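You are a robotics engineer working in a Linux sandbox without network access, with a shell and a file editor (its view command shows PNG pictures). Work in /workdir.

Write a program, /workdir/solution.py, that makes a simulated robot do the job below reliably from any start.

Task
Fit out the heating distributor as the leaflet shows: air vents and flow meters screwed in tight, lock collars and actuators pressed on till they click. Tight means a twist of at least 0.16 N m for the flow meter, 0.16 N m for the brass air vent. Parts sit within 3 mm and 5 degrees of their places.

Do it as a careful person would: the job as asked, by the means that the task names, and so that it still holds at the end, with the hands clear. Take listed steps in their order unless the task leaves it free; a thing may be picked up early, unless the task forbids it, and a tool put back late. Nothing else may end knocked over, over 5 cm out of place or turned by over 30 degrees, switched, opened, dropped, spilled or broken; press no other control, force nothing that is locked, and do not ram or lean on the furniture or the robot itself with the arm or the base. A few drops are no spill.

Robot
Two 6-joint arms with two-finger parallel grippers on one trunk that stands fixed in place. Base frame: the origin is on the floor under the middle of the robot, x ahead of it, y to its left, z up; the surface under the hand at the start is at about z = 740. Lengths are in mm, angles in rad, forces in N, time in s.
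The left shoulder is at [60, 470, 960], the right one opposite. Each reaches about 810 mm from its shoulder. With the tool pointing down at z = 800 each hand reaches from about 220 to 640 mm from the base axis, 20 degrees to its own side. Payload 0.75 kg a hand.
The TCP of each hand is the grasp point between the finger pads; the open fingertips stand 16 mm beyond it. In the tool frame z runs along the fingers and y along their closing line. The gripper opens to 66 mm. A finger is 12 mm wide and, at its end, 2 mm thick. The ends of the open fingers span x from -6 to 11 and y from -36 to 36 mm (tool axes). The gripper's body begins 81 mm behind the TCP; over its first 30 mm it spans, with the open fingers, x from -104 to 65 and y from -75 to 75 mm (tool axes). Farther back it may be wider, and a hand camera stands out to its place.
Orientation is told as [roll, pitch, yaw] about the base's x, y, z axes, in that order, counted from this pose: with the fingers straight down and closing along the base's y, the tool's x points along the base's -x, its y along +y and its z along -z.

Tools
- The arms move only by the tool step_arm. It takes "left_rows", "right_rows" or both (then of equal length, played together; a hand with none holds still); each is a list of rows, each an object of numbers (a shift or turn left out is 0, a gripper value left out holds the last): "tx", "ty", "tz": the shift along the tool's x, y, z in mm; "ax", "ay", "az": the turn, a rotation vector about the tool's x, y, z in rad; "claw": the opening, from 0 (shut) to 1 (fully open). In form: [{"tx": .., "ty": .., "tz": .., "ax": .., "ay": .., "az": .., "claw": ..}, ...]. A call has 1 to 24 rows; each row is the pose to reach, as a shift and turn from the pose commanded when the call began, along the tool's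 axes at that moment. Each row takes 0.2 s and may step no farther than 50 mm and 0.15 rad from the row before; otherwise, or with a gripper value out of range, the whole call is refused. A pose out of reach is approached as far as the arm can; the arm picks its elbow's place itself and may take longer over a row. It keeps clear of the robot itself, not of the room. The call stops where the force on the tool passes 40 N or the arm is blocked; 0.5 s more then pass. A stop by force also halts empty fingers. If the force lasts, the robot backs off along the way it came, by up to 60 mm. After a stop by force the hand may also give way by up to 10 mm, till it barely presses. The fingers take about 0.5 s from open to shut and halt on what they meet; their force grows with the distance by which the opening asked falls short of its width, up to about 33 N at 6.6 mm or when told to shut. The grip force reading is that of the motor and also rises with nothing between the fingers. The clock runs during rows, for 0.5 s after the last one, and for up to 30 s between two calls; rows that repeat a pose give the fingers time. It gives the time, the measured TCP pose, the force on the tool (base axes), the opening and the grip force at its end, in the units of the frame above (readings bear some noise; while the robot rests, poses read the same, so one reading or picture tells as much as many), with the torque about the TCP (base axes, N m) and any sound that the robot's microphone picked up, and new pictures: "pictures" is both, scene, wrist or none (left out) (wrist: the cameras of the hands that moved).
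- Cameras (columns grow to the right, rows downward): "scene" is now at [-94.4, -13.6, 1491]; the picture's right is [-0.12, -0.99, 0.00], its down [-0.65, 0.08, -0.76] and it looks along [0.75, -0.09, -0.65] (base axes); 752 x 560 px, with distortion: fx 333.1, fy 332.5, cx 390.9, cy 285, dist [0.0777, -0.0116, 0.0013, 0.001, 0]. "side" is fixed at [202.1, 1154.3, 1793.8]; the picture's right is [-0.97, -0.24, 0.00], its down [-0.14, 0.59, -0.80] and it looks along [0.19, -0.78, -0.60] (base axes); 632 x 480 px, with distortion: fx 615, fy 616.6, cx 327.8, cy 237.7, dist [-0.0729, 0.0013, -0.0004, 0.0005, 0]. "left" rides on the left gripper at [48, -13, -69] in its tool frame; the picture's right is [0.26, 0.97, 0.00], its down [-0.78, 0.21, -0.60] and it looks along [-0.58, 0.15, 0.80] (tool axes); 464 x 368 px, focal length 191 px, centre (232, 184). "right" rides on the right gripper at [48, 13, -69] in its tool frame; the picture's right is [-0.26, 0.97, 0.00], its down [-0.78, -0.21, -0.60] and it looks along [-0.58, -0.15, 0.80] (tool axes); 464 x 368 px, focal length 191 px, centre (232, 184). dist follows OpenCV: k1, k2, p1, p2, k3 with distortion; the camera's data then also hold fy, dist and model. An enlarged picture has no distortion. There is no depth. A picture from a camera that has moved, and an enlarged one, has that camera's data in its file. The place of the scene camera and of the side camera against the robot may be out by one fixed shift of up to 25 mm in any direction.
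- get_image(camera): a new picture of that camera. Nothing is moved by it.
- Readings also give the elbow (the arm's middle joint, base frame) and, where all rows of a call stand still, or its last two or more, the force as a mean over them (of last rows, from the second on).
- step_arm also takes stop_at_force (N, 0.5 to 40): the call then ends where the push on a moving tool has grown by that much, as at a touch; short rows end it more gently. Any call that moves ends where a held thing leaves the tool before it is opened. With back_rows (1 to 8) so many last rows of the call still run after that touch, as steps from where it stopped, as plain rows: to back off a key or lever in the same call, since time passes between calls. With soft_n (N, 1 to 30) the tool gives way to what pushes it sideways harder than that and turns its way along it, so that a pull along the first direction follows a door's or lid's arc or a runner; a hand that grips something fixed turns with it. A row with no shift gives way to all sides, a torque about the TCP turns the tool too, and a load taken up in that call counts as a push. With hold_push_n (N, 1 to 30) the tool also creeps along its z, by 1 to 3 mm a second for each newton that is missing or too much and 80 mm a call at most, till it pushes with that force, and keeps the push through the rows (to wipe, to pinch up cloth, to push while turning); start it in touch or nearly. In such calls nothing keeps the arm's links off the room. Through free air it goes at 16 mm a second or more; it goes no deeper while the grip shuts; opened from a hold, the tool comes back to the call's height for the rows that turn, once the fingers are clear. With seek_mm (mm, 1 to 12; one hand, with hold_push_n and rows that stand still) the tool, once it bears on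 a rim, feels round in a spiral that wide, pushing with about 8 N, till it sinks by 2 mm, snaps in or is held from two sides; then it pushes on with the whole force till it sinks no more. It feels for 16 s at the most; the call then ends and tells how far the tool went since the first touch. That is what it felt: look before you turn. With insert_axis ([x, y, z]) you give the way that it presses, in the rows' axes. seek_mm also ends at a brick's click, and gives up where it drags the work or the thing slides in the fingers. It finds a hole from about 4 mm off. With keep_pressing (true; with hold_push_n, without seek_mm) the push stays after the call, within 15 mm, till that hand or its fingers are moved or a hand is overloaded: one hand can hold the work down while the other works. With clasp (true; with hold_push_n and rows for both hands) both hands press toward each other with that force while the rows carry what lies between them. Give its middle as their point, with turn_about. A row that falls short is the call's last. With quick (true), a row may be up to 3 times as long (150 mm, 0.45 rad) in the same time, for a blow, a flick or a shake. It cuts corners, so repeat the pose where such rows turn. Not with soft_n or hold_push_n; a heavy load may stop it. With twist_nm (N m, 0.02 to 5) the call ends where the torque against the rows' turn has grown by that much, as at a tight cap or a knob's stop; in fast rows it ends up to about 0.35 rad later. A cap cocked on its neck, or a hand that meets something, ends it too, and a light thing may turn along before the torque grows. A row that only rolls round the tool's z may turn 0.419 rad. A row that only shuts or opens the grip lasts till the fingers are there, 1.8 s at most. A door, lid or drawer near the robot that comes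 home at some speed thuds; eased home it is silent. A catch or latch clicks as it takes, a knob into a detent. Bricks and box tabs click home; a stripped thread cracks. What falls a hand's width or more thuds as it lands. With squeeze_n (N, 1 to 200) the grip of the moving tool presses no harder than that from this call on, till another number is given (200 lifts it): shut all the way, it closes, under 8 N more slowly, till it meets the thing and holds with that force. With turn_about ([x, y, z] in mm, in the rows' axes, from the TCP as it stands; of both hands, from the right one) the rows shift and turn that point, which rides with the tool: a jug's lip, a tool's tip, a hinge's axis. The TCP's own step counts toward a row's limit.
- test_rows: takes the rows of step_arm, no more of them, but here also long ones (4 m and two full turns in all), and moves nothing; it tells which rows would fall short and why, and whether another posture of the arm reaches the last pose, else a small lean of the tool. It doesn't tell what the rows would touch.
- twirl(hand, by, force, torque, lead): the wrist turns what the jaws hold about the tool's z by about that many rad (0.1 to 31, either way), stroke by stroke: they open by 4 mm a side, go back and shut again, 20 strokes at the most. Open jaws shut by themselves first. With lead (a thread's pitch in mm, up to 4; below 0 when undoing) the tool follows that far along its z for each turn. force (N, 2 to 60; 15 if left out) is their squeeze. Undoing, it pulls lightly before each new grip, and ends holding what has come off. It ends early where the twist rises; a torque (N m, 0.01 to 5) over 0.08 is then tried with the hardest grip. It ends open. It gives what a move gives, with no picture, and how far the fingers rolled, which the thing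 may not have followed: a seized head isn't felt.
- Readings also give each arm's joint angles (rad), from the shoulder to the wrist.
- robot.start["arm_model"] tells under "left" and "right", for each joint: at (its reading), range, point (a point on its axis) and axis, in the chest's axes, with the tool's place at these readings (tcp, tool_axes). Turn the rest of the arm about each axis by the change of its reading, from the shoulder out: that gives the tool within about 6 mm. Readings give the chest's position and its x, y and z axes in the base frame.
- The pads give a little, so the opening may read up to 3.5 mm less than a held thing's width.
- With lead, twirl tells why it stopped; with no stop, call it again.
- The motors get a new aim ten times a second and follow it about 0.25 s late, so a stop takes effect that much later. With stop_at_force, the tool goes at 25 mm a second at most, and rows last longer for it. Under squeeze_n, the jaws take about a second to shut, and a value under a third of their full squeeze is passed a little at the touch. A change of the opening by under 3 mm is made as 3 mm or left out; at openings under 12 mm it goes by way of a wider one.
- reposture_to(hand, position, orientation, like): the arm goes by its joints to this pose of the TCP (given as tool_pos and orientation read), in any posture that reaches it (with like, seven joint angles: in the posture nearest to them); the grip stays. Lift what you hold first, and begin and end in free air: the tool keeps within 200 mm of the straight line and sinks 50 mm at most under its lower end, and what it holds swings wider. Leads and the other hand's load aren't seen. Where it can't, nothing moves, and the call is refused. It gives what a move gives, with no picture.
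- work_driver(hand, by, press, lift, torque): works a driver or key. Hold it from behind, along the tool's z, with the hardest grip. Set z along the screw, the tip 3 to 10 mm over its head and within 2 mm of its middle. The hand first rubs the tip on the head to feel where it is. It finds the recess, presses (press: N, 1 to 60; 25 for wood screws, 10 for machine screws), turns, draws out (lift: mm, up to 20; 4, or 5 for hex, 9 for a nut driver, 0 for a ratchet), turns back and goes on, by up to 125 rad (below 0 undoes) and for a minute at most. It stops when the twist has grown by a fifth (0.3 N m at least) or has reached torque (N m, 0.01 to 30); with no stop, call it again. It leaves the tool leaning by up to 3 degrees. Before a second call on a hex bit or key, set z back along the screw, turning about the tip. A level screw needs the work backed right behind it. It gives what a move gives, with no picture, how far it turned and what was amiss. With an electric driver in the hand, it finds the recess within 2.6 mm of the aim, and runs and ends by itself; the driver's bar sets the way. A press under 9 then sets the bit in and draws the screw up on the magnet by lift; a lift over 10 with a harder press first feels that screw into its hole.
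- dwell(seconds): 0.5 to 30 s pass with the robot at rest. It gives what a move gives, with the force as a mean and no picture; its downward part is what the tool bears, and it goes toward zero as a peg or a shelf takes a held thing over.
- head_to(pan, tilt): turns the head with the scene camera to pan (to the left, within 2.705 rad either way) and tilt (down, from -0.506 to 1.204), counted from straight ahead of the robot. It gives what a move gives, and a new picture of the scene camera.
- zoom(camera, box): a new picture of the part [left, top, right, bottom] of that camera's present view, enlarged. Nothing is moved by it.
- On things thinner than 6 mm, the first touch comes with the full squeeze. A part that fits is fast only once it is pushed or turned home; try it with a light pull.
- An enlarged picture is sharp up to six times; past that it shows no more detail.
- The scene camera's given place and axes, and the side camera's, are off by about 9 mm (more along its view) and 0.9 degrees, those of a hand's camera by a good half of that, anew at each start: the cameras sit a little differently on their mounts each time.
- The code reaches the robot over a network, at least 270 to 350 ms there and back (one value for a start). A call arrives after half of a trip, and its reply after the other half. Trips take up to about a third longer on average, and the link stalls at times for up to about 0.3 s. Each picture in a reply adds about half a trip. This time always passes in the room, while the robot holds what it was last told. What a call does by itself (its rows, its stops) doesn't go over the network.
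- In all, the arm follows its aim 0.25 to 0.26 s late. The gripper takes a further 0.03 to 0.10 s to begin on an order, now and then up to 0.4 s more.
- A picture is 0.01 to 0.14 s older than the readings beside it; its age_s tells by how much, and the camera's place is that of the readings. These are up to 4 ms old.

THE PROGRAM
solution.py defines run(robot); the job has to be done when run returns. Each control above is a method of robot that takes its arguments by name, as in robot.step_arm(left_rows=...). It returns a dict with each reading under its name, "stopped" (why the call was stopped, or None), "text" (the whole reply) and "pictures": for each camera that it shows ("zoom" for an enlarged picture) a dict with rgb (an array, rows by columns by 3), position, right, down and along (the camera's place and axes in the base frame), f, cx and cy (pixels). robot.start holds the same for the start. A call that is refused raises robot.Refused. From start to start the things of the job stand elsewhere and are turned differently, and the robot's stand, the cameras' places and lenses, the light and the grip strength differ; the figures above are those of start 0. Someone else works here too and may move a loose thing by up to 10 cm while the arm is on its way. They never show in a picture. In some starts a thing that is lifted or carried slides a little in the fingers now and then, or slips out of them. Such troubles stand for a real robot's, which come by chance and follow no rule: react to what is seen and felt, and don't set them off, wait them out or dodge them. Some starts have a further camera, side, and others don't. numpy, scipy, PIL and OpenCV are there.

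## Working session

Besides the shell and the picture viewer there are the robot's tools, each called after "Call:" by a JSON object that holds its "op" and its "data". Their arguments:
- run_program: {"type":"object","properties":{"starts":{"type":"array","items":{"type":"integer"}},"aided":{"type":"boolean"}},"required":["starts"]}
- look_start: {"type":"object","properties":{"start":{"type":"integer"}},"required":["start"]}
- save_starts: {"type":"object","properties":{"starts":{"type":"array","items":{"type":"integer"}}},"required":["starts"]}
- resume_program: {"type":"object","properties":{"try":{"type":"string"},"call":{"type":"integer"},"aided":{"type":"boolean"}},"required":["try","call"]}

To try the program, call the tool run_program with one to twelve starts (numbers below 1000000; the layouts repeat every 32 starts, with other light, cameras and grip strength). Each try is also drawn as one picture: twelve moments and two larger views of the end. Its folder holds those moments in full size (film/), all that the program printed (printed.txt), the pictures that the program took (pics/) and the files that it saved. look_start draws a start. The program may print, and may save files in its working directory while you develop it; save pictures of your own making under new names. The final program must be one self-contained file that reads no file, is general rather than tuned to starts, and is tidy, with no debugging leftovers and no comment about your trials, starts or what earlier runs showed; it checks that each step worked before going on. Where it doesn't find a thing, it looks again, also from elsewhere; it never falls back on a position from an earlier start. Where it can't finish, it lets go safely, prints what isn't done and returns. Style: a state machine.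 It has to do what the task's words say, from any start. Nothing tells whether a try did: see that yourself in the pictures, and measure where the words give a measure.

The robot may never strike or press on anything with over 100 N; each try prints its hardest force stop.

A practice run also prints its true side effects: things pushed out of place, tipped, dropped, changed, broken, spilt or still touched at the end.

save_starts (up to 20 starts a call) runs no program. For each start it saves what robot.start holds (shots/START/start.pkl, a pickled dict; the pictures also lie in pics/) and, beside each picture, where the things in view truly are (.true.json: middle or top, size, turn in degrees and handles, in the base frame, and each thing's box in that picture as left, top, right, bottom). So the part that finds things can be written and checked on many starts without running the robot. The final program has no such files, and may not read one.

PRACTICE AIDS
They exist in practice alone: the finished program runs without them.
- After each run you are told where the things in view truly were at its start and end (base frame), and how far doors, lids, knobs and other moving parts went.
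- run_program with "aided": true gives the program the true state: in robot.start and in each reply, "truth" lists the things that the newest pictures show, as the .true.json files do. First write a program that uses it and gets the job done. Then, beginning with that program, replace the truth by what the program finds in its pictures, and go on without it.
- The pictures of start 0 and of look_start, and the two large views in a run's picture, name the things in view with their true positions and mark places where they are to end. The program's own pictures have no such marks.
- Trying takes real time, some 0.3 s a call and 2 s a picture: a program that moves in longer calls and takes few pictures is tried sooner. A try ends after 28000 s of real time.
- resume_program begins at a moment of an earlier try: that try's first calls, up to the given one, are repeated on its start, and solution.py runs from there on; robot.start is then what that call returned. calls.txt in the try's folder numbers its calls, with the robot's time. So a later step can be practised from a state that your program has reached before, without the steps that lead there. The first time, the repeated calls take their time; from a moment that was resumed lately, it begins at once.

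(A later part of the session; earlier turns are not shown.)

```bash
cd /workdir/dev; cat p4_model.py p5_world.py
```

```text
# ---------------------------------------------------------------------------
# Models: the distributor, the parts, their block, the leaflet and the gripper
# ---------------------------------------------------------------------------

TABLE = 740.0
PORT_TOP, VALVE_TOP = 80.7, 83.0


def distributor_solids():
    """The bare distributor. Its origin is on the table; x points to the blue bar and y to the caps."""
    solids, middle = [], 52.2
    for x, colour in ((-50, "red"), (50, "blue")):
        solids += [Solid(along_y(rounded(16.3, 15.5, 4, -143, 102), x, middle), "brass"),
                   Solid(along_y(turned([(16.85, 121), (16.85, 134.7), (15.5, 137.9), (12.4, 139.2)]), x, middle), colour),
                   Solid(along_y(rod(21, 104.7, 121, sides=6), x, middle), "brass"),
                   Solid(along_y(rod(15, -153.7, -145, sides=6), x, middle), "brass"),
                   Solid(rod(13.45, 67.7, PORT_TOP, (x, -121.7, 0)), "brass"),
                   Solid(rod(8.9, PORT_TOP, PORT_TOP + 0.05, (x, -121.7, 0)), "hole")]
        for y in (87.9, -90.9):
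            solids += [Solid(along_y(rounded(16.8, 16, 4.5, y - 5.5, y + 5.5), x, middle), "steel"),
                       Solid(box((x - 14.2, x + 14.2), (y - 11.6, y + 11.6), (2, 35.7)), "steel", 0.3)]
        for y in (55, 0, -55):
            solids.append(Solid(rod(12.2, 12.9, 24.9, (x, y, 0)), "brass"))
            if colour == "red":
                solids += [Solid(rod(13.1, 67.7, PORT_TOP, (x, y, 0)), "brass"),
                           Solid(rod(10.6, PORT_TOP, PORT_TOP + 0.05, (x, y, 0)), "hole")]
            else:
                solids.append(Solid(turned([(15.05, 67.7), (15.05, VALVE_TOP - 2), (13.05, VALVE_TOP)], (x, y, 0)), "steel"))
    return solids + [Solid(box((-97.2, 97.2), (y - 11.5, y + 11.5), (0, 2)), "steel") for y in (87.9, -90.9)]


@dataclass(eq=False)
class Kind:
    """A kind of part. Its origin is the middle of its foot."""
    name: str
    solids: list
    height: float
    cap: float            # its radius at the very top
    width: float          # where it is gripped
    grip: float           # height of the fingertips on it
    high_grip: float      # and where there is no room for them so low
    home: float           # height of its foot over the table once it is fitted
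    rest: float           # how far above its home it rests before it is fastened
    mouth: float          # how far above its home it has to be in line with its seat
    sleeve: float = 0     # how far its seat reaches into it before that
    straddle: float = 0   # the opening with which the fingertips press it on; 0 if it is screwed in
    droop: float = 0      # by how much its top points down when it lies

    def __post_init__(self):
        self.bulk = [solid.points for solid in self.solids] + [rod(self.cap, 0, self.height)]
        self.skin = skin(np.concatenate(self.bulk), 8)
        self.hole = [Solid(rod(self.solids[0].points[:, 0].max() + 1, 11, 11.05), "hole")]


VENT = Kind("air vent", [Solid(turned([(7, 0), (7.95, 1.2), (7.95, 11.3)]), "brass"), Solid(rod(11, 11.3, 19.3, sides=12), "brass", 0),
                         Solid(turned([(13, 19.3), (15.8, 22.45), (15.8, 54)]), "brass", seams=[54]),
                         Solid(turned([(16.5, 54), (16.5, 60.2), (5, 63.8)]), "brass", seams=[54, 63.8])],
            height=72, cap=12, width=33, grip=38, high_grip=52, home=71, rest=5, mouth=10)
METER = Kind("flow meter", [Solid(turned([(9, 0), (10, 1), (10, 11)]), "brass"), Solid(rod(12.9, 11, 29.8), "black"),
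                            Solid(rod(12.6, 29.8, 29.85), "grey", 0), Solid(turned([(6.9, 29.8), (6.9, 69), (3.5, 74)]), "glass", 0.5),
                            *(Solid(rod(7.05, z, z + 0.6, sides=24), "black", 0.5) for z in range(37, 62, 6))],
             height=74, cap=7, width=26, grip=17, high_grip=22, home=70.5, rest=7, mouth=10.5, droop=0.14)
COLLAR = Kind("lock collar", [Solid(turned([(17.35, -0.3), (17.75, 22.6), (16.15, 26.1)]), "red"),
                              Solid(rod(7.5, 26.1, 26.15), "hole"), Solid(rod(14.6, -0.35, -0.3), "dark red")],
              height=26, cap=16, width=35, grip=11, high_grip=16, home=77, rest=5, mouth=46, sleeve=22, straddle=22)
ACTUATOR = Kind("actuator", [Solid(rod(19.4, 0, 11), "grey"), Solid(turned([(21.5, 11), (21.5, 47.9), (19.55, 52.1)]), "white"),
                             Solid(rod(10.75, 52.1, 55), "blue")],
                height=55, cap=11, width=43, grip=30, high_grip=40, home=70, rest=1.5, mouth=13, straddle=13)

KINDS = VENT, METER, COLLAR, ACTUATOR

# The seats on the distributor, in the leaflet's order.
SEATS = ([(VENT, (x, -121.7)) for x in (50, -50)] + [(METER, (-50, y)) for y in (-55, 0, 55)]
         + [(COLLAR, (-50, y)) for y in (55, 0, -55)] + [(ACTUATOR, (50, y)) for y in (55, 0, -55)])

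DISTRIBUTOR = distributor_solids()
BLOCK_CORNER = np.array([62, 90, 22])
BLOCK = [Solid(box((-1, 1), (-1, 1), (0, 1)) * BLOCK_CORNER, "wood")]
BLOCK_HOLES = [(VENT, (34, y, 11)) for y in (-35, 35)] + [(METER, (-34, y, 11)) for y in (-60, 0, 60)]
LEAFLET = [Solid(np.r_[box((-96.5, -92), (-210, 210), (0,)), box((48, 52), (-210, 210), (265,))], "white"),
           Solid(box((-92, 90), (-210, 210), (0, 2)), "white", 0.5),
           *(Solid([(x, y + side, z) for x, z in ((-86, 2), (76, 2), (30, 220)) for side in (-1.5, 1.5)], "white", 0.5)
             for y in (-127, 127))]
LEAFLET_BULK = [box((x, 96), (-212, 212), (0, (x + 118) * 1.82)) for x in np.linspace(-100, 29, 7)]

CHEST = [Solid(box((-20, 158), (-620, 620), (890, 912)), "black")]
# The points between the fingertips, in the tool's frame, that go on the axis of a standing and of a fallen part.
TIP, PAD = np.array([6.0, 0.0, 14.0]), np.array([3.0, 0.0, 9.0])


def finger_pieces(opening, side, tip_end=16):
    tip, middle, knee, root = (box(xs, side * (opening / 2 + np.array(ys)), (z,)) for xs, ys, z in (
        ((-2, 8), (0.2, 1.85), tip_end), ((-19.6, 18.2), (5, 23.3), -34), ((-29, 31), (6.8, 28), -56), ((-21, 22), (7.3, 28), -80)))
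    return np.r_[tip, middle], np.r_[middle, knee, root]


def finger_solids(opening):
    """Both fingers, in the tool's frame."""
    return [Solid(piece, "black", weight) for side in (-1, 1) for piece, weight in zip(finger_pieces(opening, side), (1, 0))]


FINGER_SKIN = np.concatenate([skin(piece, 6) for piece in finger_pieces(0, 1, tip_end=9)])
PALM_SKIN = np.r_[skin(box((-21, 21), (-75, 75), (-108, -78)), 9), skin(box((-35, 35), (-50, 50), (-108, -82)), 9),
                  skin(box((-104, -35), (-22, 22), (-150, -85)), 12)]
CAMERA_SKIN = np.r_[skin(box((44, 65), (4, 25), (-88, -68)), 6), skin(box((35, 60), (4, 25), (-108, -88)), 9)]
LINK_RADIUS = 36.0


# ---------------------------------------------------------------------------
# The world: what stands where, and how much room there is around it
# ---------------------------------------------------------------------------

class Setback(Exception):
    """A step did not work out."""


@dataclass(eq=False)
class Part:
    kind: Kind
    pose: np.ndarray
    sunk: bool = False     # its threaded stub is out of sight in a hole
    sure: bool = False     # a hand has seen it from close by, or has set it there
    counted: bool = True   # no longer once no hand could get at it: another one is then looked for

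    @property
    def solids(self):
        return self.kind.solids[self.sunk:]

    @property
    def foot(self):
        return self.pose[:3, 3]

    @property
    def middle(self):
        return apply(self.pose, UP * self.kind.height / 2)

    @property
    def upright(self):
        return self.pose[2, 2] > 0.95


@dataclass(eq=False)
class Place:
    """A seat on the distributor, or a place where a part only waits."""
    kind: Kind
    rest: np.ndarray           # where the part's foot comes to rest
    mouth: float               # how far above that it may first meet something
    home: np.ndarray = None    # on a seat: where its foot is once it is fastened
    axes: np.ndarray = field(default_factory=lambda: np.eye(3))
    perch: bool = False        # a part tips off it unless it is well centred
    part: Part = None
    done: bool = False
    clicked: bool = False
    put_off: bool = False
    effort: int = 0            # the moves and the setbacks that it has cost

    @property
    def sleeve(self):
        return 0 if self.home is None else self.kind.sleeve

    def site(self, height=0.0):
        return frame(self.rest + UP * height, self.axes)

    def filled(self):
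        """A part as it rests here."""
        return Part(self.kind, self.site(), sunk=bool(self.axes[2, 2] > 0.95 and not self.kind.straddle), sure=True)


def lying_axes(kind, count):
    """So many directions in which a part's axis can lie."""
    return about(UP, np.arange(count) * 2 * np.pi / count) @ about(SIDEWAYS, kind.droop)[:, 0]


def resting(kind, axis, spots, eye):
    """The poses of a part that rests on each of the spots with its axis this way, and the same side to an eye."""
    along = np.broadcast_to(axis, spots.shape)
    across = unit(np.cross(along, spots - eye))
    axes = np.stack([np.cross(across, along), across, along], -1)
    depth = min((solid.points @ axes[0, 2]).min() for solid in kind.solids)
    return frame(spots - kind.height / 2 * along * (1, 1, 0) - UP * depth, axes)


class Obstacles:
    """Convex things as upright prisms, each a rectangle with rounded corners that reaches down to the table."""

    def __init__(self, hulls, margin):
        self.prisms = []
        for points in hulls:
            plan, top = points[:, :2].astype(np.float32), points[:, 2].max() + margin
            middle, radius = cv2.minEnclosingCircle(plan)
            centre, size, angle = cv2.minAreaRect(plan)
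            if np.pi * radius ** 2 < np.prod(size):
                self.prisms.append((np.array(middle), np.eye(2), np.zeros(2), radius + margin, top))
            else:
                self.prisms.append((np.array(centre), about(UP, np.radians(angle))[:2, :2], np.array(size) / 2, margin, top))

    def clearance(self, points, radii, enough):
        """The least distance, up to `enough`, for each of many sets of balls."""
        low = points[..., 2] - radii
        least = np.minimum(low.min(1) - TABLE, enough)
        owner, ball = np.nonzero(low < max(prism[-1] for prism in self.prisms) + enough)
        order = np.argsort(low[owner, ball])
        owner, ball = owner[order], ball[order]
        low, points, radii = low[owner, ball], points[owner, ball], radii[ball]
        for centre, axes, half, radius, top in self.prisms:
            count, span = np.searchsorted(low, top + enough), norm(half) + radius + enough
            near = np.flatnonzero(abs(points[:count, 1] - centre[1]) < span + radii[:count])
            beyond = abs((points[near, :2] - centre) @ axes) - half
            aside = norm(np.maximum(beyond, 0)) + np.minimum(beyond.max(1), 0) - radius
            above = points[near, 2] - top
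            distance = np.hypot(np.maximum(aside, 0), np.maximum(above, 0)) + np.minimum(np.maximum(aside, above), 0)
            np.minimum.at(least, owner[near], distance - radii[near])
        return least


class World:
    def __init__(self, distributor):
        self.distributor, self.leaflet, self.block = distributor, None, None
        self.loose, self.seats = [], []
        self.doubted = []   # spots at which a hand did not find the part that it came for
        for kind, (x, y) in SEATS:
            home = apply(distributor, (x, y, kind.home))
            self.seats.append(Place(kind, home + UP * kind.rest, kind.mouth - kind.rest, home))

    def mounted(self):
        return [seat.part for seat in self.seats if seat.part]

    def missing(self, kind):
        """How many parts of a kind are not accounted for."""
        known = [part for part in self.loose if part.counted] + self.mounted()
        return sum(seat.kind is kind for seat in self.seats) - sum(part.kind is kind for part in known)

    def doubts(self, part):
        """How often a hand has not found a part where this one seems to be."""
        return sum(norm((part.middle - spot)[:2]) < 10 for spot in self.doubted)

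    def is_near(self, point):
        """Whether a point is on, under or close by the distributor."""
        return (abs(apply(inv(self.distributor), point)[:2]) < (105, 185)).all()

    def bears(self, part):
        """Whether a part can be at rest as it is: it touches the table or something on it, and is sunk in neither."""
        points = apply(part.pose, part.kind.skin)
        room = self.obstacles(without=[part]).clearance(points[None], np.zeros(len(points)), 10)[0]
        return room < 4 and points[:, 2].min() > TABLE - 5

    def is_open(self, seat):
        """Whether a seat is there to take a part: a collar needs its flow meter under it."""
        under = [other for other in self.seats if other.kind is METER and norm((other.home - seat.home)[:2]) < 1]
        return seat.kind is not COLLAR or under[0].done

    def doubt_clicks(self, point):
        """Something was heard to come off near a point: what has clicked on there is to be pressed again."""
        for seat in self.seats:
            seat.done &= not (seat.clicked and norm(seat.home - point) < 130)

    def adopt(self, seat):
        """A loose part of the right kind that already stands on a seat stays there."""
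        for part in self.loose:
            if part.kind is seat.kind and part.upright and norm(part.foot - seat.rest) < 8:
                seat.part = part
        self.loose = [part for part in self.loose if part is not seat.part]

    def sockets(self, kind):
        """The free seats and holes that take a part of this kind. A vent also goes where a flow meter does, a collar on a valve."""
        seats = [seat for seat in self.seats if not seat.part and self.is_open(seat)]
        places = [seat for seat in seats if seat.kind is kind]
        places += [Place(kind, seat.home + UP * 0.5, 10) for seat in seats if kind is VENT and seat.kind is METER]
        places += [Place(kind, seat.home + UP * (VALVE_TOP - ACTUATOR.home), 8, perch=True)
                   for seat in seats if kind is COLLAR and seat.kind is ACTUATOR]
        if self.block is not None:
            places += [Place(kind, apply(self.block, foot), 11) for owner, foot in BLOCK_HOLES if kind in (owner, VENT)]
        points = np.concatenate([apply(part.pose, part.kind.skin) for part in self.loose] + [np.zeros((1, 3))])
        return [place for place in places if norm((points - place.rest)[:, :2]).min() > kind.width / 2 + 2]

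    def bodies(self, camera, parts=None):
        """The furniture and these parts (all, by default) as solids with their poses in the camera's frame."""
        things = [(DISTRIBUTOR, self.distributor), (LEAFLET, self.leaflet), (BLOCK, self.block)]
        things += [(part.solids, part.pose) for part in (self.loose + self.mounted() if parts is None else parts)]
        return [(solids, inv(camera) @ pose) for solids, pose in things if pose is not None]

    def obstacles(self, site=None, without=(), margin=0.0):
        """What the arms keep clear of, but for some parts and what stands on the upright line through a site."""
        hulls = [apply(pose, solid.points) for solids, pose in self.bodies(np.eye(4), []) if solids is not LEAFLET for solid in solids]
        for part in self.loose + self.mounted():
            if part not in without:
                hulls += [apply(part.pose, points) for points in part.kind.bulk]
        if site is not None:
            hulls = [points for points in hulls if norm(points.mean(0)[:2] - site[:2]) > 5]
        return Obstacles(hulls + [apply(self.leaflet, points) for points in LEAFLET_BULK if self.leaflet is not None], margin)
```

```bash
cd /workdir/dev; cat p6_survey.py p8_plan.py
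```

```text
# ---------------------------------------------------------------------------
# Finding things on the table
# ---------------------------------------------------------------------------

def grid(xs, ys, step, height=TABLE):
    return np.stack(np.meshgrid(np.arange(*xs, step), np.arange(*ys, step), [height], indexing="ij"), -1)[:, :, 0]


def level(pose):
    return frame((*pose[:2, 3], TABLE), about(UP, bearing(pose[:3, 0])))


def locate(picture, camera, solids, spots, turns, doubt, keep):
    """The best fit of a thing that stands on one of the spots, turned by one of the angles (degrees)."""
    spots = spots.reshape(-1, 3)
    spots = spots[picture.shows(picture.project(apply(inv(camera), spots)))]
    peaks = []
    for turn in np.radians(turns):
        poses = inv(camera) @ frame(spots, about(UP, turn))
        scores = scan(picture, solids, poses, 3.0)
        other = np.where(norm(spots - spots[scores.argmax()]) > 20, scores, 0)
        peaks += [(scores.max(), poses[scores.argmax()]), (other.max(), poses[other.argmax()])]
    prior = spread_of(*doubt, camera[:3, :3].T)
    best = max((search([picture], solids, pose, pose[:3, 3], prior, tries=500, keep=2)
                for _, pose in sorted(peaks, key=lambda peak: -peak[0])[:keep]), key=lambda found: found.score)
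    return search([picture], solids, best.pose, best.pose[:3, 3], prior)


def spot_parts(picture, camera, kind, step):
    """The parts of a kind that stand on the table in a picture, each with how well it is borne out."""
    spots = grid((230, 900), (-660, 660), step)
    seen = apply(inv(camera), spots + UP * kind.height)
    shown = picture.shows(picture.project(seen)) & (seen[..., 2] > 50) & (norm(seen) < 2.5 * picture.focal[0])
    if not shown.any():
        return []
    scores = np.zeros(shown.shape)
    poses = frame(spots[shown], about(UP, bearing(spots[shown] - camera[:3, 3])))
    scores[shown] = scan(picture, kind.solids, inv(camera) @ poses, 2.0)
    peaks = (scores == maximum_filter(scores, 9)) & (scores > 0.25)
    finds = []
    for spot in spots[peaks][np.argsort(-scores[peaks])[:6]]:
        pose = inv(camera) @ frame(spot)
        found = fit([picture], kind.solids, pose, pose[:3, 3], spread_of((4, 4, 1), 0.3, camera[:3, :3].T), reach=5)
        if found.score > 0.38 and found.count > 25:
            finds.append((found.score, Part(kind, frame((*(camera @ found.pose)[:2, 3], TABLE)))))
    return finds


def likely_parts(picture, camera, world, kind, centre, radius, blur):
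    """The likeliest ways in which a part stands or lies on the table or the block, within a radius of a spot."""
    spots = grid(*(centre[:2, None] + (-radius, radius)), max(2, radius / 20)).reshape(-1, 3)
    if world.block is not None:
        spots[(abs(apply(inv(world.block), spots)) < BLOCK_CORNER).all(1), 2] += BLOCK_CORNER[2]
    spots = spots[(norm((spots - centre)[:, :2]) < radius) & picture.shows(picture.project(apply(inv(camera), spots + UP * kind.width / 2)))]
    if not len(spots):
        return []
    axes, parts = np.r_[lying_axes(kind, 24), [UP, -UP] if kind.straddle else [UP]], []
    poses = np.array([resting(kind, axis, spots, camera[:3, 3]) for axis in axes])
    scores = np.array([scan(picture, kind.solids, inv(camera) @ some, blur) for some in poses])
    for _ in range(16):
        axis, spot = np.unravel_index(scores.argmax(), scores.shape)
        scores[np.ix_(axes @ axes[axis] > 0.8, norm(spots - spots[spot]) < 15)] = 0
        parts.append(Part(kind, poses[axis, spot], sure=True))
    return parts


def spot_anyhow(picture, camera, world, kind, centre, radius, guesses):
    """The part of a kind, standing, leaning or fallen, that a picture bears out best within a radius of a spot, and how well."""
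    blur, bodies = max(2.0, 0.6 * max(2, radius / 20) * picture.focal[0] / norm(centre - camera[:3, 3])), world.bodies(camera)
    guesses = guesses + [place.filled() for place in world.sockets(kind) if norm(place.rest - centre) < radius + kind.height / 2]
    if centre[2] < TABLE + 70:
        picture.hide([body for body in bodies if body[0] is not BLOCK])
        guesses += likely_parts(picture, camera, world, kind, centre, radius, blur)

    def fitted(part, method, shift, turn, **options):
        prior = spread_of(shift, turn, camera[:3, :3].T)
        found = method([picture], part.solids, inv(camera) @ part.pose, apply(inv(camera), part.middle), prior, bodies, **options)
        sound = found.count > 40 and has_colour(picture, part.solids, found.pose, bodies)
        return found.score * sound, replace(part, pose=camera @ found.pose)

    finds = [fitted(part, fit, (4, 4, 1.5), 0.3 if part.upright else (4, 4, 8), reach=3 * blur) for part in guesses]
    finds.sort(key=lambda find: -find[0])
    leaning = [fitted(part, search, 5, 12, tries=2000) for score, part in finds[:3] if score > 0.1 and not part.sunk]
    finds += [(0.8 * score, part) for score, part in leaning if world.bears(part)]
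    return max(finds, key=lambda find: find[0], default=(0.0, None))


def admit(world, finds):
    """Adds the scene camera's likeliest finds to the loose parts, as far as parts are missing."""
    for _, part in sorted(finds, key=lambda find: -find[0]):
        if (world.missing(part.kind) > 0 and not world.doubts(part)
                and all(norm((part.middle - other.middle)[:2]) > 22 for other in world.loose)):
            world.loose.append(part)


class Head:
    """The scene camera. The distributor, standing level on the table, tells where it truly is."""

    def __init__(self, robot):
        self.robot, self.view, self.camera = robot, None, None
        self.pictures, self.changes = [], []   # of the last survey, and the spots where they differ from those before

    def zoom(self, point, half_width):
        return enlarged(self.robot, "scene", self.view, apply(inv(self.camera), point), half_width)

    def find_distributor(self, pan):
        self.view = Picture(self.robot.head_to(pan=pan, tilt=0.85)["pictures"]["scene"])
        self.camera, doubt = self.view.given, ((10, 10, 20), (1, 1, 4))
        wide = self.zoom(about(UP, pan) @ (560, 0, 850), 560)
        found = locate(wide, self.camera, DISTRIBUTOR, grid((380, 740), (-260, 260), 10), range(0, 360, 10), doubt, 3)
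        close = self.zoom(apply(self.camera @ found.pose, UP * 50), 210)
        found = fit([close], DISTRIBUTOR, found.pose, found.pose[:3, 3], spread_of(*doubt, self.camera[:3, :3].T))
        if found.score < 0.3:
            return None
        world = World(level(self.camera @ found.pose))
        self.camera = world.distributor @ inv(found.pose)
        return world

    def cleared(self, world, point, half_width):
        """An enlarged picture without the robot's chest and the fixed things."""
        picture = self.zoom(point, half_width)
        fixed = [body for body in world.bodies(self.camera, world.mounted()) if body[0] is not BLOCK]
        picture.hide(fixed + [(CHEST, inv(picture.given))])
        return picture

    def find_leaflet(self, world):
        """It stands on the far side of the blue bar and faces the distributor. Tells whether it is seen clearly."""
        picture = self.cleared(world, apply(world.distributor, (100, 0, 110)), 560)
        picture.heighten(2.5)
        turns = np.degrees(bearing(world.distributor[:3, 0])) + np.arange(-40, 41, 4)
        spots = apply(world.distributor, grid((180, 360), (-250, 250), 7, 0))
        found = locate(picture, self.camera, LEAFLET, spots, turns, ((6, 6, 1.5), (0.2, 0.2, 3)), 8)
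        world.leaflet = level(self.camera @ found.pose)
        return found.score > 0.35

    def find_block(self, world, pictures):
        doubt, fits = ((6, 6, 1.5), (0.2, 0.2, 3)), []
        if world.block is not None:
            pose, prior = inv(self.camera) @ world.block, spread_of(*doubt, self.camera[:3, :3].T)
            fits = [fit([picture], BLOCK, pose, pose[:3, 3], prior) for picture in pictures]
        if not any(found.score > 0.35 and found.count > 80 for found in fits):
            spots = grid((280, 820), (-580, 580), 8)
            fits = [locate(picture, self.camera, BLOCK, spots, range(0, 180, 8), doubt, 3) for picture in pictures]
        found = max(fits, key=lambda found: found.score * (found.count > 80))
        world.block = level(self.camera @ found.pose) if found.score > 0.3 else None

    def in_block(self, world, pictures):
        """The parts that stand in the block's holes. The block is turned the way that fits better."""
        def evidence(solids, pose, others):
            pose, prior = inv(self.camera) @ pose, spread_of((1.5, 1.5, 1), 0.3, self.camera[:3, :3].T)
            fits = [fit([picture], solids, pose, pose[:3, 3], prior, others, reach=4) for picture in pictures]
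            return max(fits, key=lambda found: found.count).score

        readings = []
        for block in (world.block, world.block @ frame(axes=about(UP, np.pi))):
            parts = [Part(kind, frame(apply(block, foot)), sunk=True) for kind, foot in BLOCK_HOLES]
            wood = [(BLOCK, inv(self.camera) @ block)]
            scores = np.array([(evidence(part.solids, part.pose, wood), evidence(part.kind.hole, part.pose, wood)) for part in parts])
            finds = [(filled, part) for part, (filled, empty) in zip(parts, scores) if filled > max(0.15, 0.6 * empty)]
            readings.append((scores.max(1).sum(), block, finds))
        _, world.block, finds = max(readings, key=lambda reading: reading[0])
        return finds

    def changed_spots(self, picture, before):
        changed = (norm(cv2.blur(picture.rgb - before.rgb, (7, 7))) > 18) & (picture.hidden == 0)
        _, _, stats, centres = cv2.connectedComponentsWithStats(changed.astype(np.uint8))
        rays = picture.rays(centres[1:][stats[1:, cv2.CC_STAT_AREA] > 120]) @ self.camera[:3, :3].T
        return list(self.camera[:3, 3] + rays * (TABLE + 15 - self.camera[2, 3]) / rays[:, 2:])

    def sees(self, points):
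        """Which of some points the last survey has had in view."""
        return np.any([picture.shows(picture.project(apply(inv(self.camera), points))) for picture in self.pictures], 0)

    def find_parts(self, world):
        """Finds the standing parts anew. One that a hand is sure of, or that is out of sight, is taken to be where it was."""
        pictures = [self.cleared(world, (550, side * 275, 770), 340) for side in (1, -1)]
        self.changes = [spot for pair in zip(pictures, self.pictures) for spot in self.changed_spots(*pair)]
        self.pictures = pictures
        world.loose = [part for part in world.loose if part.sure or not self.sees(part.middle)]
        self.find_block(world, pictures)
        if world.block is not None:
            admit(world, self.in_block(world, pictures))
        for kind in (COLLAR, ACTUATOR):
            if world.missing(kind) > 0:
                admit(world, [find for picture in pictures for find in spot_parts(picture, self.camera, kind, 3)])

# ---------------------------------------------------------------------------
# Planning: which arm, with its fingers leaning how far, and from which side
# ---------------------------------------------------------------------------

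TILTS = np.arange(0.2, 1.25, 0.1)         # of the fingers against the axis of a standing part
ANY_TILTS = np.arange(-2.7, 2.75, 0.15)   # and of a fallen one
HEADINGS = np.radians(np.arange(-180, 180, 5))
LEAST_ROOM, AMPLE_ROOM = 1.0, 9.0
POOR, GOOD = 1.5, 6.0                     # merits: not to be tried; not to be bettered by a handover
PICK_SPARES, REGRIP_SPARE = (20, 10), 12  # how much wider than the part the fingers open
SLIDE = 26.0                              # how far a collar may slide down its glass by itself
HOVER = 20.0
SIDE_BANDS, MIDDLE_BANDS = ((-475, -199), (200, 476)), ((-125, -49), (-25, 26), (50, 126))


@dataclass
class Stance:
    """How a hand stands to a part."""
    arm: Arm
    hold: np.ndarray   # the tool's pose in the part's frame
    heading: float     # the turn of that frame about the part's axis
    sweep: float       # how far the hand can turn about the axis either way
    opening: float
    merit: float

    def tool(self, site, turn=0.0):
        return site @ frame(axes=about(UP, self.heading + turn)) @ self.hold


@dataclass
class Move:
    part: Part
    stance: Stance   # at the pick
    place: Place
    merit: float


def holds_at(height, tilts=TILTS, point=TIP):
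    """Tool poses, one for each tilt, with a point of the tool on a part's axis."""
    return frame(UP * height, aim(0, tilts)) @ frame(-point)


def ease(joints):
    """From 0 down: how far the arm keeps from being stretched, from a straight wrist and from its limits."""
    _, dip, elbow, roll, wrist, twist = np.moveaxis(joints, -1, 0)
    possible = (dip < -0.19) & (elbow > 0.23) & (wrist > 0.25) & (wrist < 2.0) & (abs(roll) < 2.0) & (abs(twist) < 2.4)
    strain = 20 * np.maximum(dip + 0.26, 0) + 20 * np.maximum(0.5 - elbow, 0) + 6 * np.maximum(0.5 - wrist, 0) + 0.3 * abs(twist)
    return np.where(possible, -strain, -np.inf)


def stances(arm, obstacles, site, holds, rise, opening, sweeping=False):
    """For each hold, the best stance to a part at a site, with the fingers closing level and room to rise so far."""
    poses = site @ frame(axes=about(UP, HEADINGS)) @ holds[:, None]
    joints = arm.joints_for(poses)
    merit = np.minimum(ease(joints), ease(arm.joints_for(raised(poses, rise))))
    merit[abs(poses[..., 2, 1]) > 0.1] = -np.inf
    possible = np.isfinite(merit)
    if possible.any():
        room = obstacles.clearance(*arm.balls(joints[possible], opening), AMPLE_ROOM)
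        merit[possible] += np.where(room > LEAST_ROOM, room, -np.inf)
    merit -= 2 * abs(np.arccos(np.clip(-poses[..., 2, 2], -1, 1)) - 0.5) + 5 * abs(poses[..., 2, 1])
    for failed in arm.failures:
        alike = ((poses * failed)[..., :3, :3].sum((-1, -2)) > 2.9) & (norm((poses - failed)[..., :3, 3]) < 80) & (merit > POOR)
        merit[alike] -= 0.3 * (merit[alike] - POOR)
    spans = (2, 3, 4, 5, 7, 10) if sweeping else (0,)
    merit = np.stack([minimum_filter1d(merit, 2 * span + 1, axis=1, mode="wrap") + (1.3 * np.log2(span / 10) if span else 0)
                      for span in spans], 1)
    best = [np.unravel_index(table.argmax(), table.shape) for table in merit]
    return [Stance(arm, hold, HEADINGS[heading], np.radians(5 * spans[span]), opening, table.max())
            for hold, table, (span, heading) in zip(holds, merit, best)]


def best_of(options):
    best = max(filter(None, options), key=lambda option: option.merit, default=None)
    return best if best and np.isfinite(best.merit) else None


def pick_stances(world, arm, part, holds, without=()):
    """The fingers open less wide where that gives them more room."""
    obstacles = world.obstacles(part.foot if part.upright else None, [part, *without])
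    wide, narrow = (stances(arm, obstacles, part.pose, holds, 25, part.kind.width + spare) for spare in PICK_SPARES)
    return [max(first, replace(second, merit=second.merit - 1), key=lambda stance: stance.merit) for first, second in zip(wide, narrow)]


def put_stances(world, arm, place, holds, final=False, without=()):
    """At its final place, a threaded part also needs room for a first stroke."""
    kind, lift = place.kind, SLIDE if place.sleeve else 0
    return stances(arm, world.obstacles(place.rest, without), place.site(lift), holds, place.mouth + place.sleeve + 8 - lift,
                   kind.width + REGRIP_SPARE, sweeping=final and not kind.straddle)


def fastening_stance(world, arms, seat):
    """The fingertips stand on the top of a pressed-on part. A screwed one is gripped higher up where that gives more room."""
    kind, obstacles = seat.kind, world.obstacles(seat.home)
    if kind.straddle:
        tasks = [(kind.height + 2.7, kind.straddle, 0)]
    else:
        tasks = [(kind.grip + 1.5, kind.width + REGRIP_SPARE, 0), (kind.grip + 6, kind.width + REGRIP_SPARE - 2, 1)]
    return best_of(replace(stance, merit=stance.merit - cost) for arm in arms for height, opening, cost in tasks
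                   for stance in stances(arm, obstacles, frame(seat.home), holds_at(height), 15, opening, not kind.straddle))


def viewing_stance(world, arms, spot):
    """From where a hand's camera looks at a spot as steeply and as closely as it can, well clear of everything."""
    obstacles = world.obstacles(margin=18)
    return best_of(replace(stance, merit=stance.merit - 5 * tilt - distance / 30) for arm in arms for distance in (150, 200)
                   for tilt, stance in zip(TILTS, stances(arm, obstacles, frame(spot), holds_at(0, TILTS[:7], UP * distance), 0, OPEN))
                   if stance.merit > 5)


def free_spots(world, bands, radius=50):
    """In each of some bands across the table, the spot with the most room around it, if it is free within the radius."""
    obstacles, chosen = world.obstacles(), []
    for band in bands:
        spots = grid((300, 551), band, 12.5).reshape(-1, 3)
        low, high = (obstacles.clearance(spots[:, None] + UP * height, np.zeros(1), height) for height in (radius, 110))
        order = np.argsort(0.02 * norm(spots - (400, np.mean(band), TABLE)) - high)
        chosen += list(spots[order][low[order] > radius - 1][:1])
    return chosen


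def waiting_places(world, kind):
    """Where a part can wait upright. One that is pressed on has a flat foot, and must not wait where it would catch."""
    if not kind.straddle:
        return world.sockets(kind)
    return ([place for place in world.sockets(kind) if place.home is None]
            + [Place(kind, spot, 8) for spot in free_spots(world, SIDE_BANDS + MIDDLE_BANDS, kind.width / 2 + 15)])


def lying_places(world, kind):
    spots = np.array(free_spots(world, SIDE_BANDS)).reshape(-1, 1, 3)
    poses = [resting(kind, axis, spot, spot + UP)[0] for spot in spots for axis in lying_axes(kind, 8)]
    return [Place(kind, pose[:3, 3], 8, axes=pose[:3, :3]) for pose in poses]


def landing_pose(world, arm):
    """The tool's pose with the part in the fingers on a free spot of the table, as nearly upright as there is room for."""
    tools = frame(axes=aim(0, TILTS))
    parts = tools @ inv(arm.hold)
    holds = frame(UP * -apply(parts, arm.held.kind.skin)[..., 2].min(1)[:, None]) @ tools
    options = [(stance.merit - 10 * np.arccos(part[2, 2]), stance.tool(frame(spot))) for spot in free_spots(world, SIDE_BANDS, 40)
               for stance, part in zip(stances(arm, world.obstacles(), frame(spot), holds, 30, OPEN), parts) if stance.merit > -np.inf]
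    if not options:
        raise Setback(f"there is no room to set the {arm.held.kind.name} down")
    return max(options, key=lambda option: option[0])[1]


def jointly(first, second):
    """The merit of two steps, which is mostly that of the worse one."""
    return 0.85 * min(first, second) + 0.15 * max(first, second)


def best_move(world, arms, parts, holds, goals, stops, final=False):
    """The move that brings one of the parts to a goal or, where no one grip does well, to a stop for another grip."""
    gone = parts if len(parts) == 1 else []

    def picks_of(parts):
        return {(arm, part): pick_stances(world, arm, part, holds, gone) for arm in arms for part in parts}

    def puts_at(places, final=False):
        return {(arm, place): put_stances(world, arm, place, holds, final, gone) for arm in arms for place in places}

    def best_pair(picks, puts):
        return best_of(Move(part, pick, place, jointly(pick.merit, put.merit - 3 * place.perch)) for arm, part in picks
                       for other, place in puts if other is arm for pick, put in zip(picks[arm, part], puts[arm, place]))

    picks, puts = picks_of(parts), puts_at(goals, final)
    options = [best_pair(picks, puts)]
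    if not (options[0] and options[0].merit > GOOD):
        for place in stops:
            onward = best_pair(picks_of([place.filled()]), puts)
            first = onward and best_pair(picks, puts_at([place]))
            options.append(first and replace(first, merit=jointly(first.merit, onward.merit)))
    return max((move for move in options if move and move.merit > POOR), default=None,
               key=lambda move: move.merit - 2 * (move.place in stops))


def move_of(world, arms, parts, goals, stops, final=False):
    """The best move of one of some parts, all standing or all fallen. It is gripped higher up where that helps."""
    kind, move = parts[0].kind, None
    for height, cost in ((kind.grip, 0), (kind.high_grip, 1)):
        if not (move and move.merit > GOOD - 1):
            if parts[0].upright:
                other = best_move(world, arms, parts, holds_at(height), goals, stops, final)
            else:
                other = best_move(world, arms, parts, holds_at(height + 3, ANY_TILTS, PAD), goals, lying_places(world, kind))
            move = best_of([move, other and replace(other, merit=other.merit - cost)])
    return move


def gets_barred(world, arms, part):
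    """Whether a part on the table is so near the distributor that the parts fitted before it would bar the way to it."""
    if not world.is_near(part.middle) or part.middle[2] > TABLE + 60:
        return False
    later, rank = copy.copy(world), KINDS.index(part.kind)
    later.loose = [other for other in world.loose if KINDS.index(other.kind) > rank]
    later.seats = [replace(seat, part=seat.filled()) for seat in world.seats if KINDS.index(seat.kind) <= rank]
    return not part.upright or all(stance.merit < GOOD for arm in arms for stance in pick_stances(later, arm, part, holds_at(part.kind.grip)))


def clearing_move(world, arms, parts):
    """A move that takes one of some parts out of the way."""
    for part in parts:
        places = [place for place in waiting_places(world, part.kind) if place.rest[2] > TABLE + 60 or not world.is_near(place.rest)]
        move = move_of(world, arms, [part], [place for place in places if not world.is_near(place.rest)] or places, [])
        if move:
            return move
    return None


def next_move(world, arms, seat):
    """The next move toward filling a seat.

    Parts that would get barred are cleared away first. Then comes a part that waits on the distributor, another that stands,
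    one that has fallen over; where none can be got at, their neighbours are cleared away.
    """
    parts = [part for part in world.loose if part.kind is seat.kind]
    standing = [part for part in parts if part.upright]
    standing = [part for part in standing if part.foot[2] > TABLE + 50] or standing
    places = [place for place in waiting_places(world, seat.kind) if place is not seat]
    move = clearing_move(world, arms, [part for part in world.loose if gets_barred(world, arms, part)])
    move = move or standing and move_of(world, arms, standing, [seat], places, final=True)
    for part in parts:
        if not move and not part.upright:
            move = move_of(world, arms, [part], places + [seat], [])
    return move or clearing_move(world, arms, [other for other in world.loose if other.kind.straddle and other not in parts
                                               and any(norm(other.middle - part.middle) < 85 for part in parts)])
```

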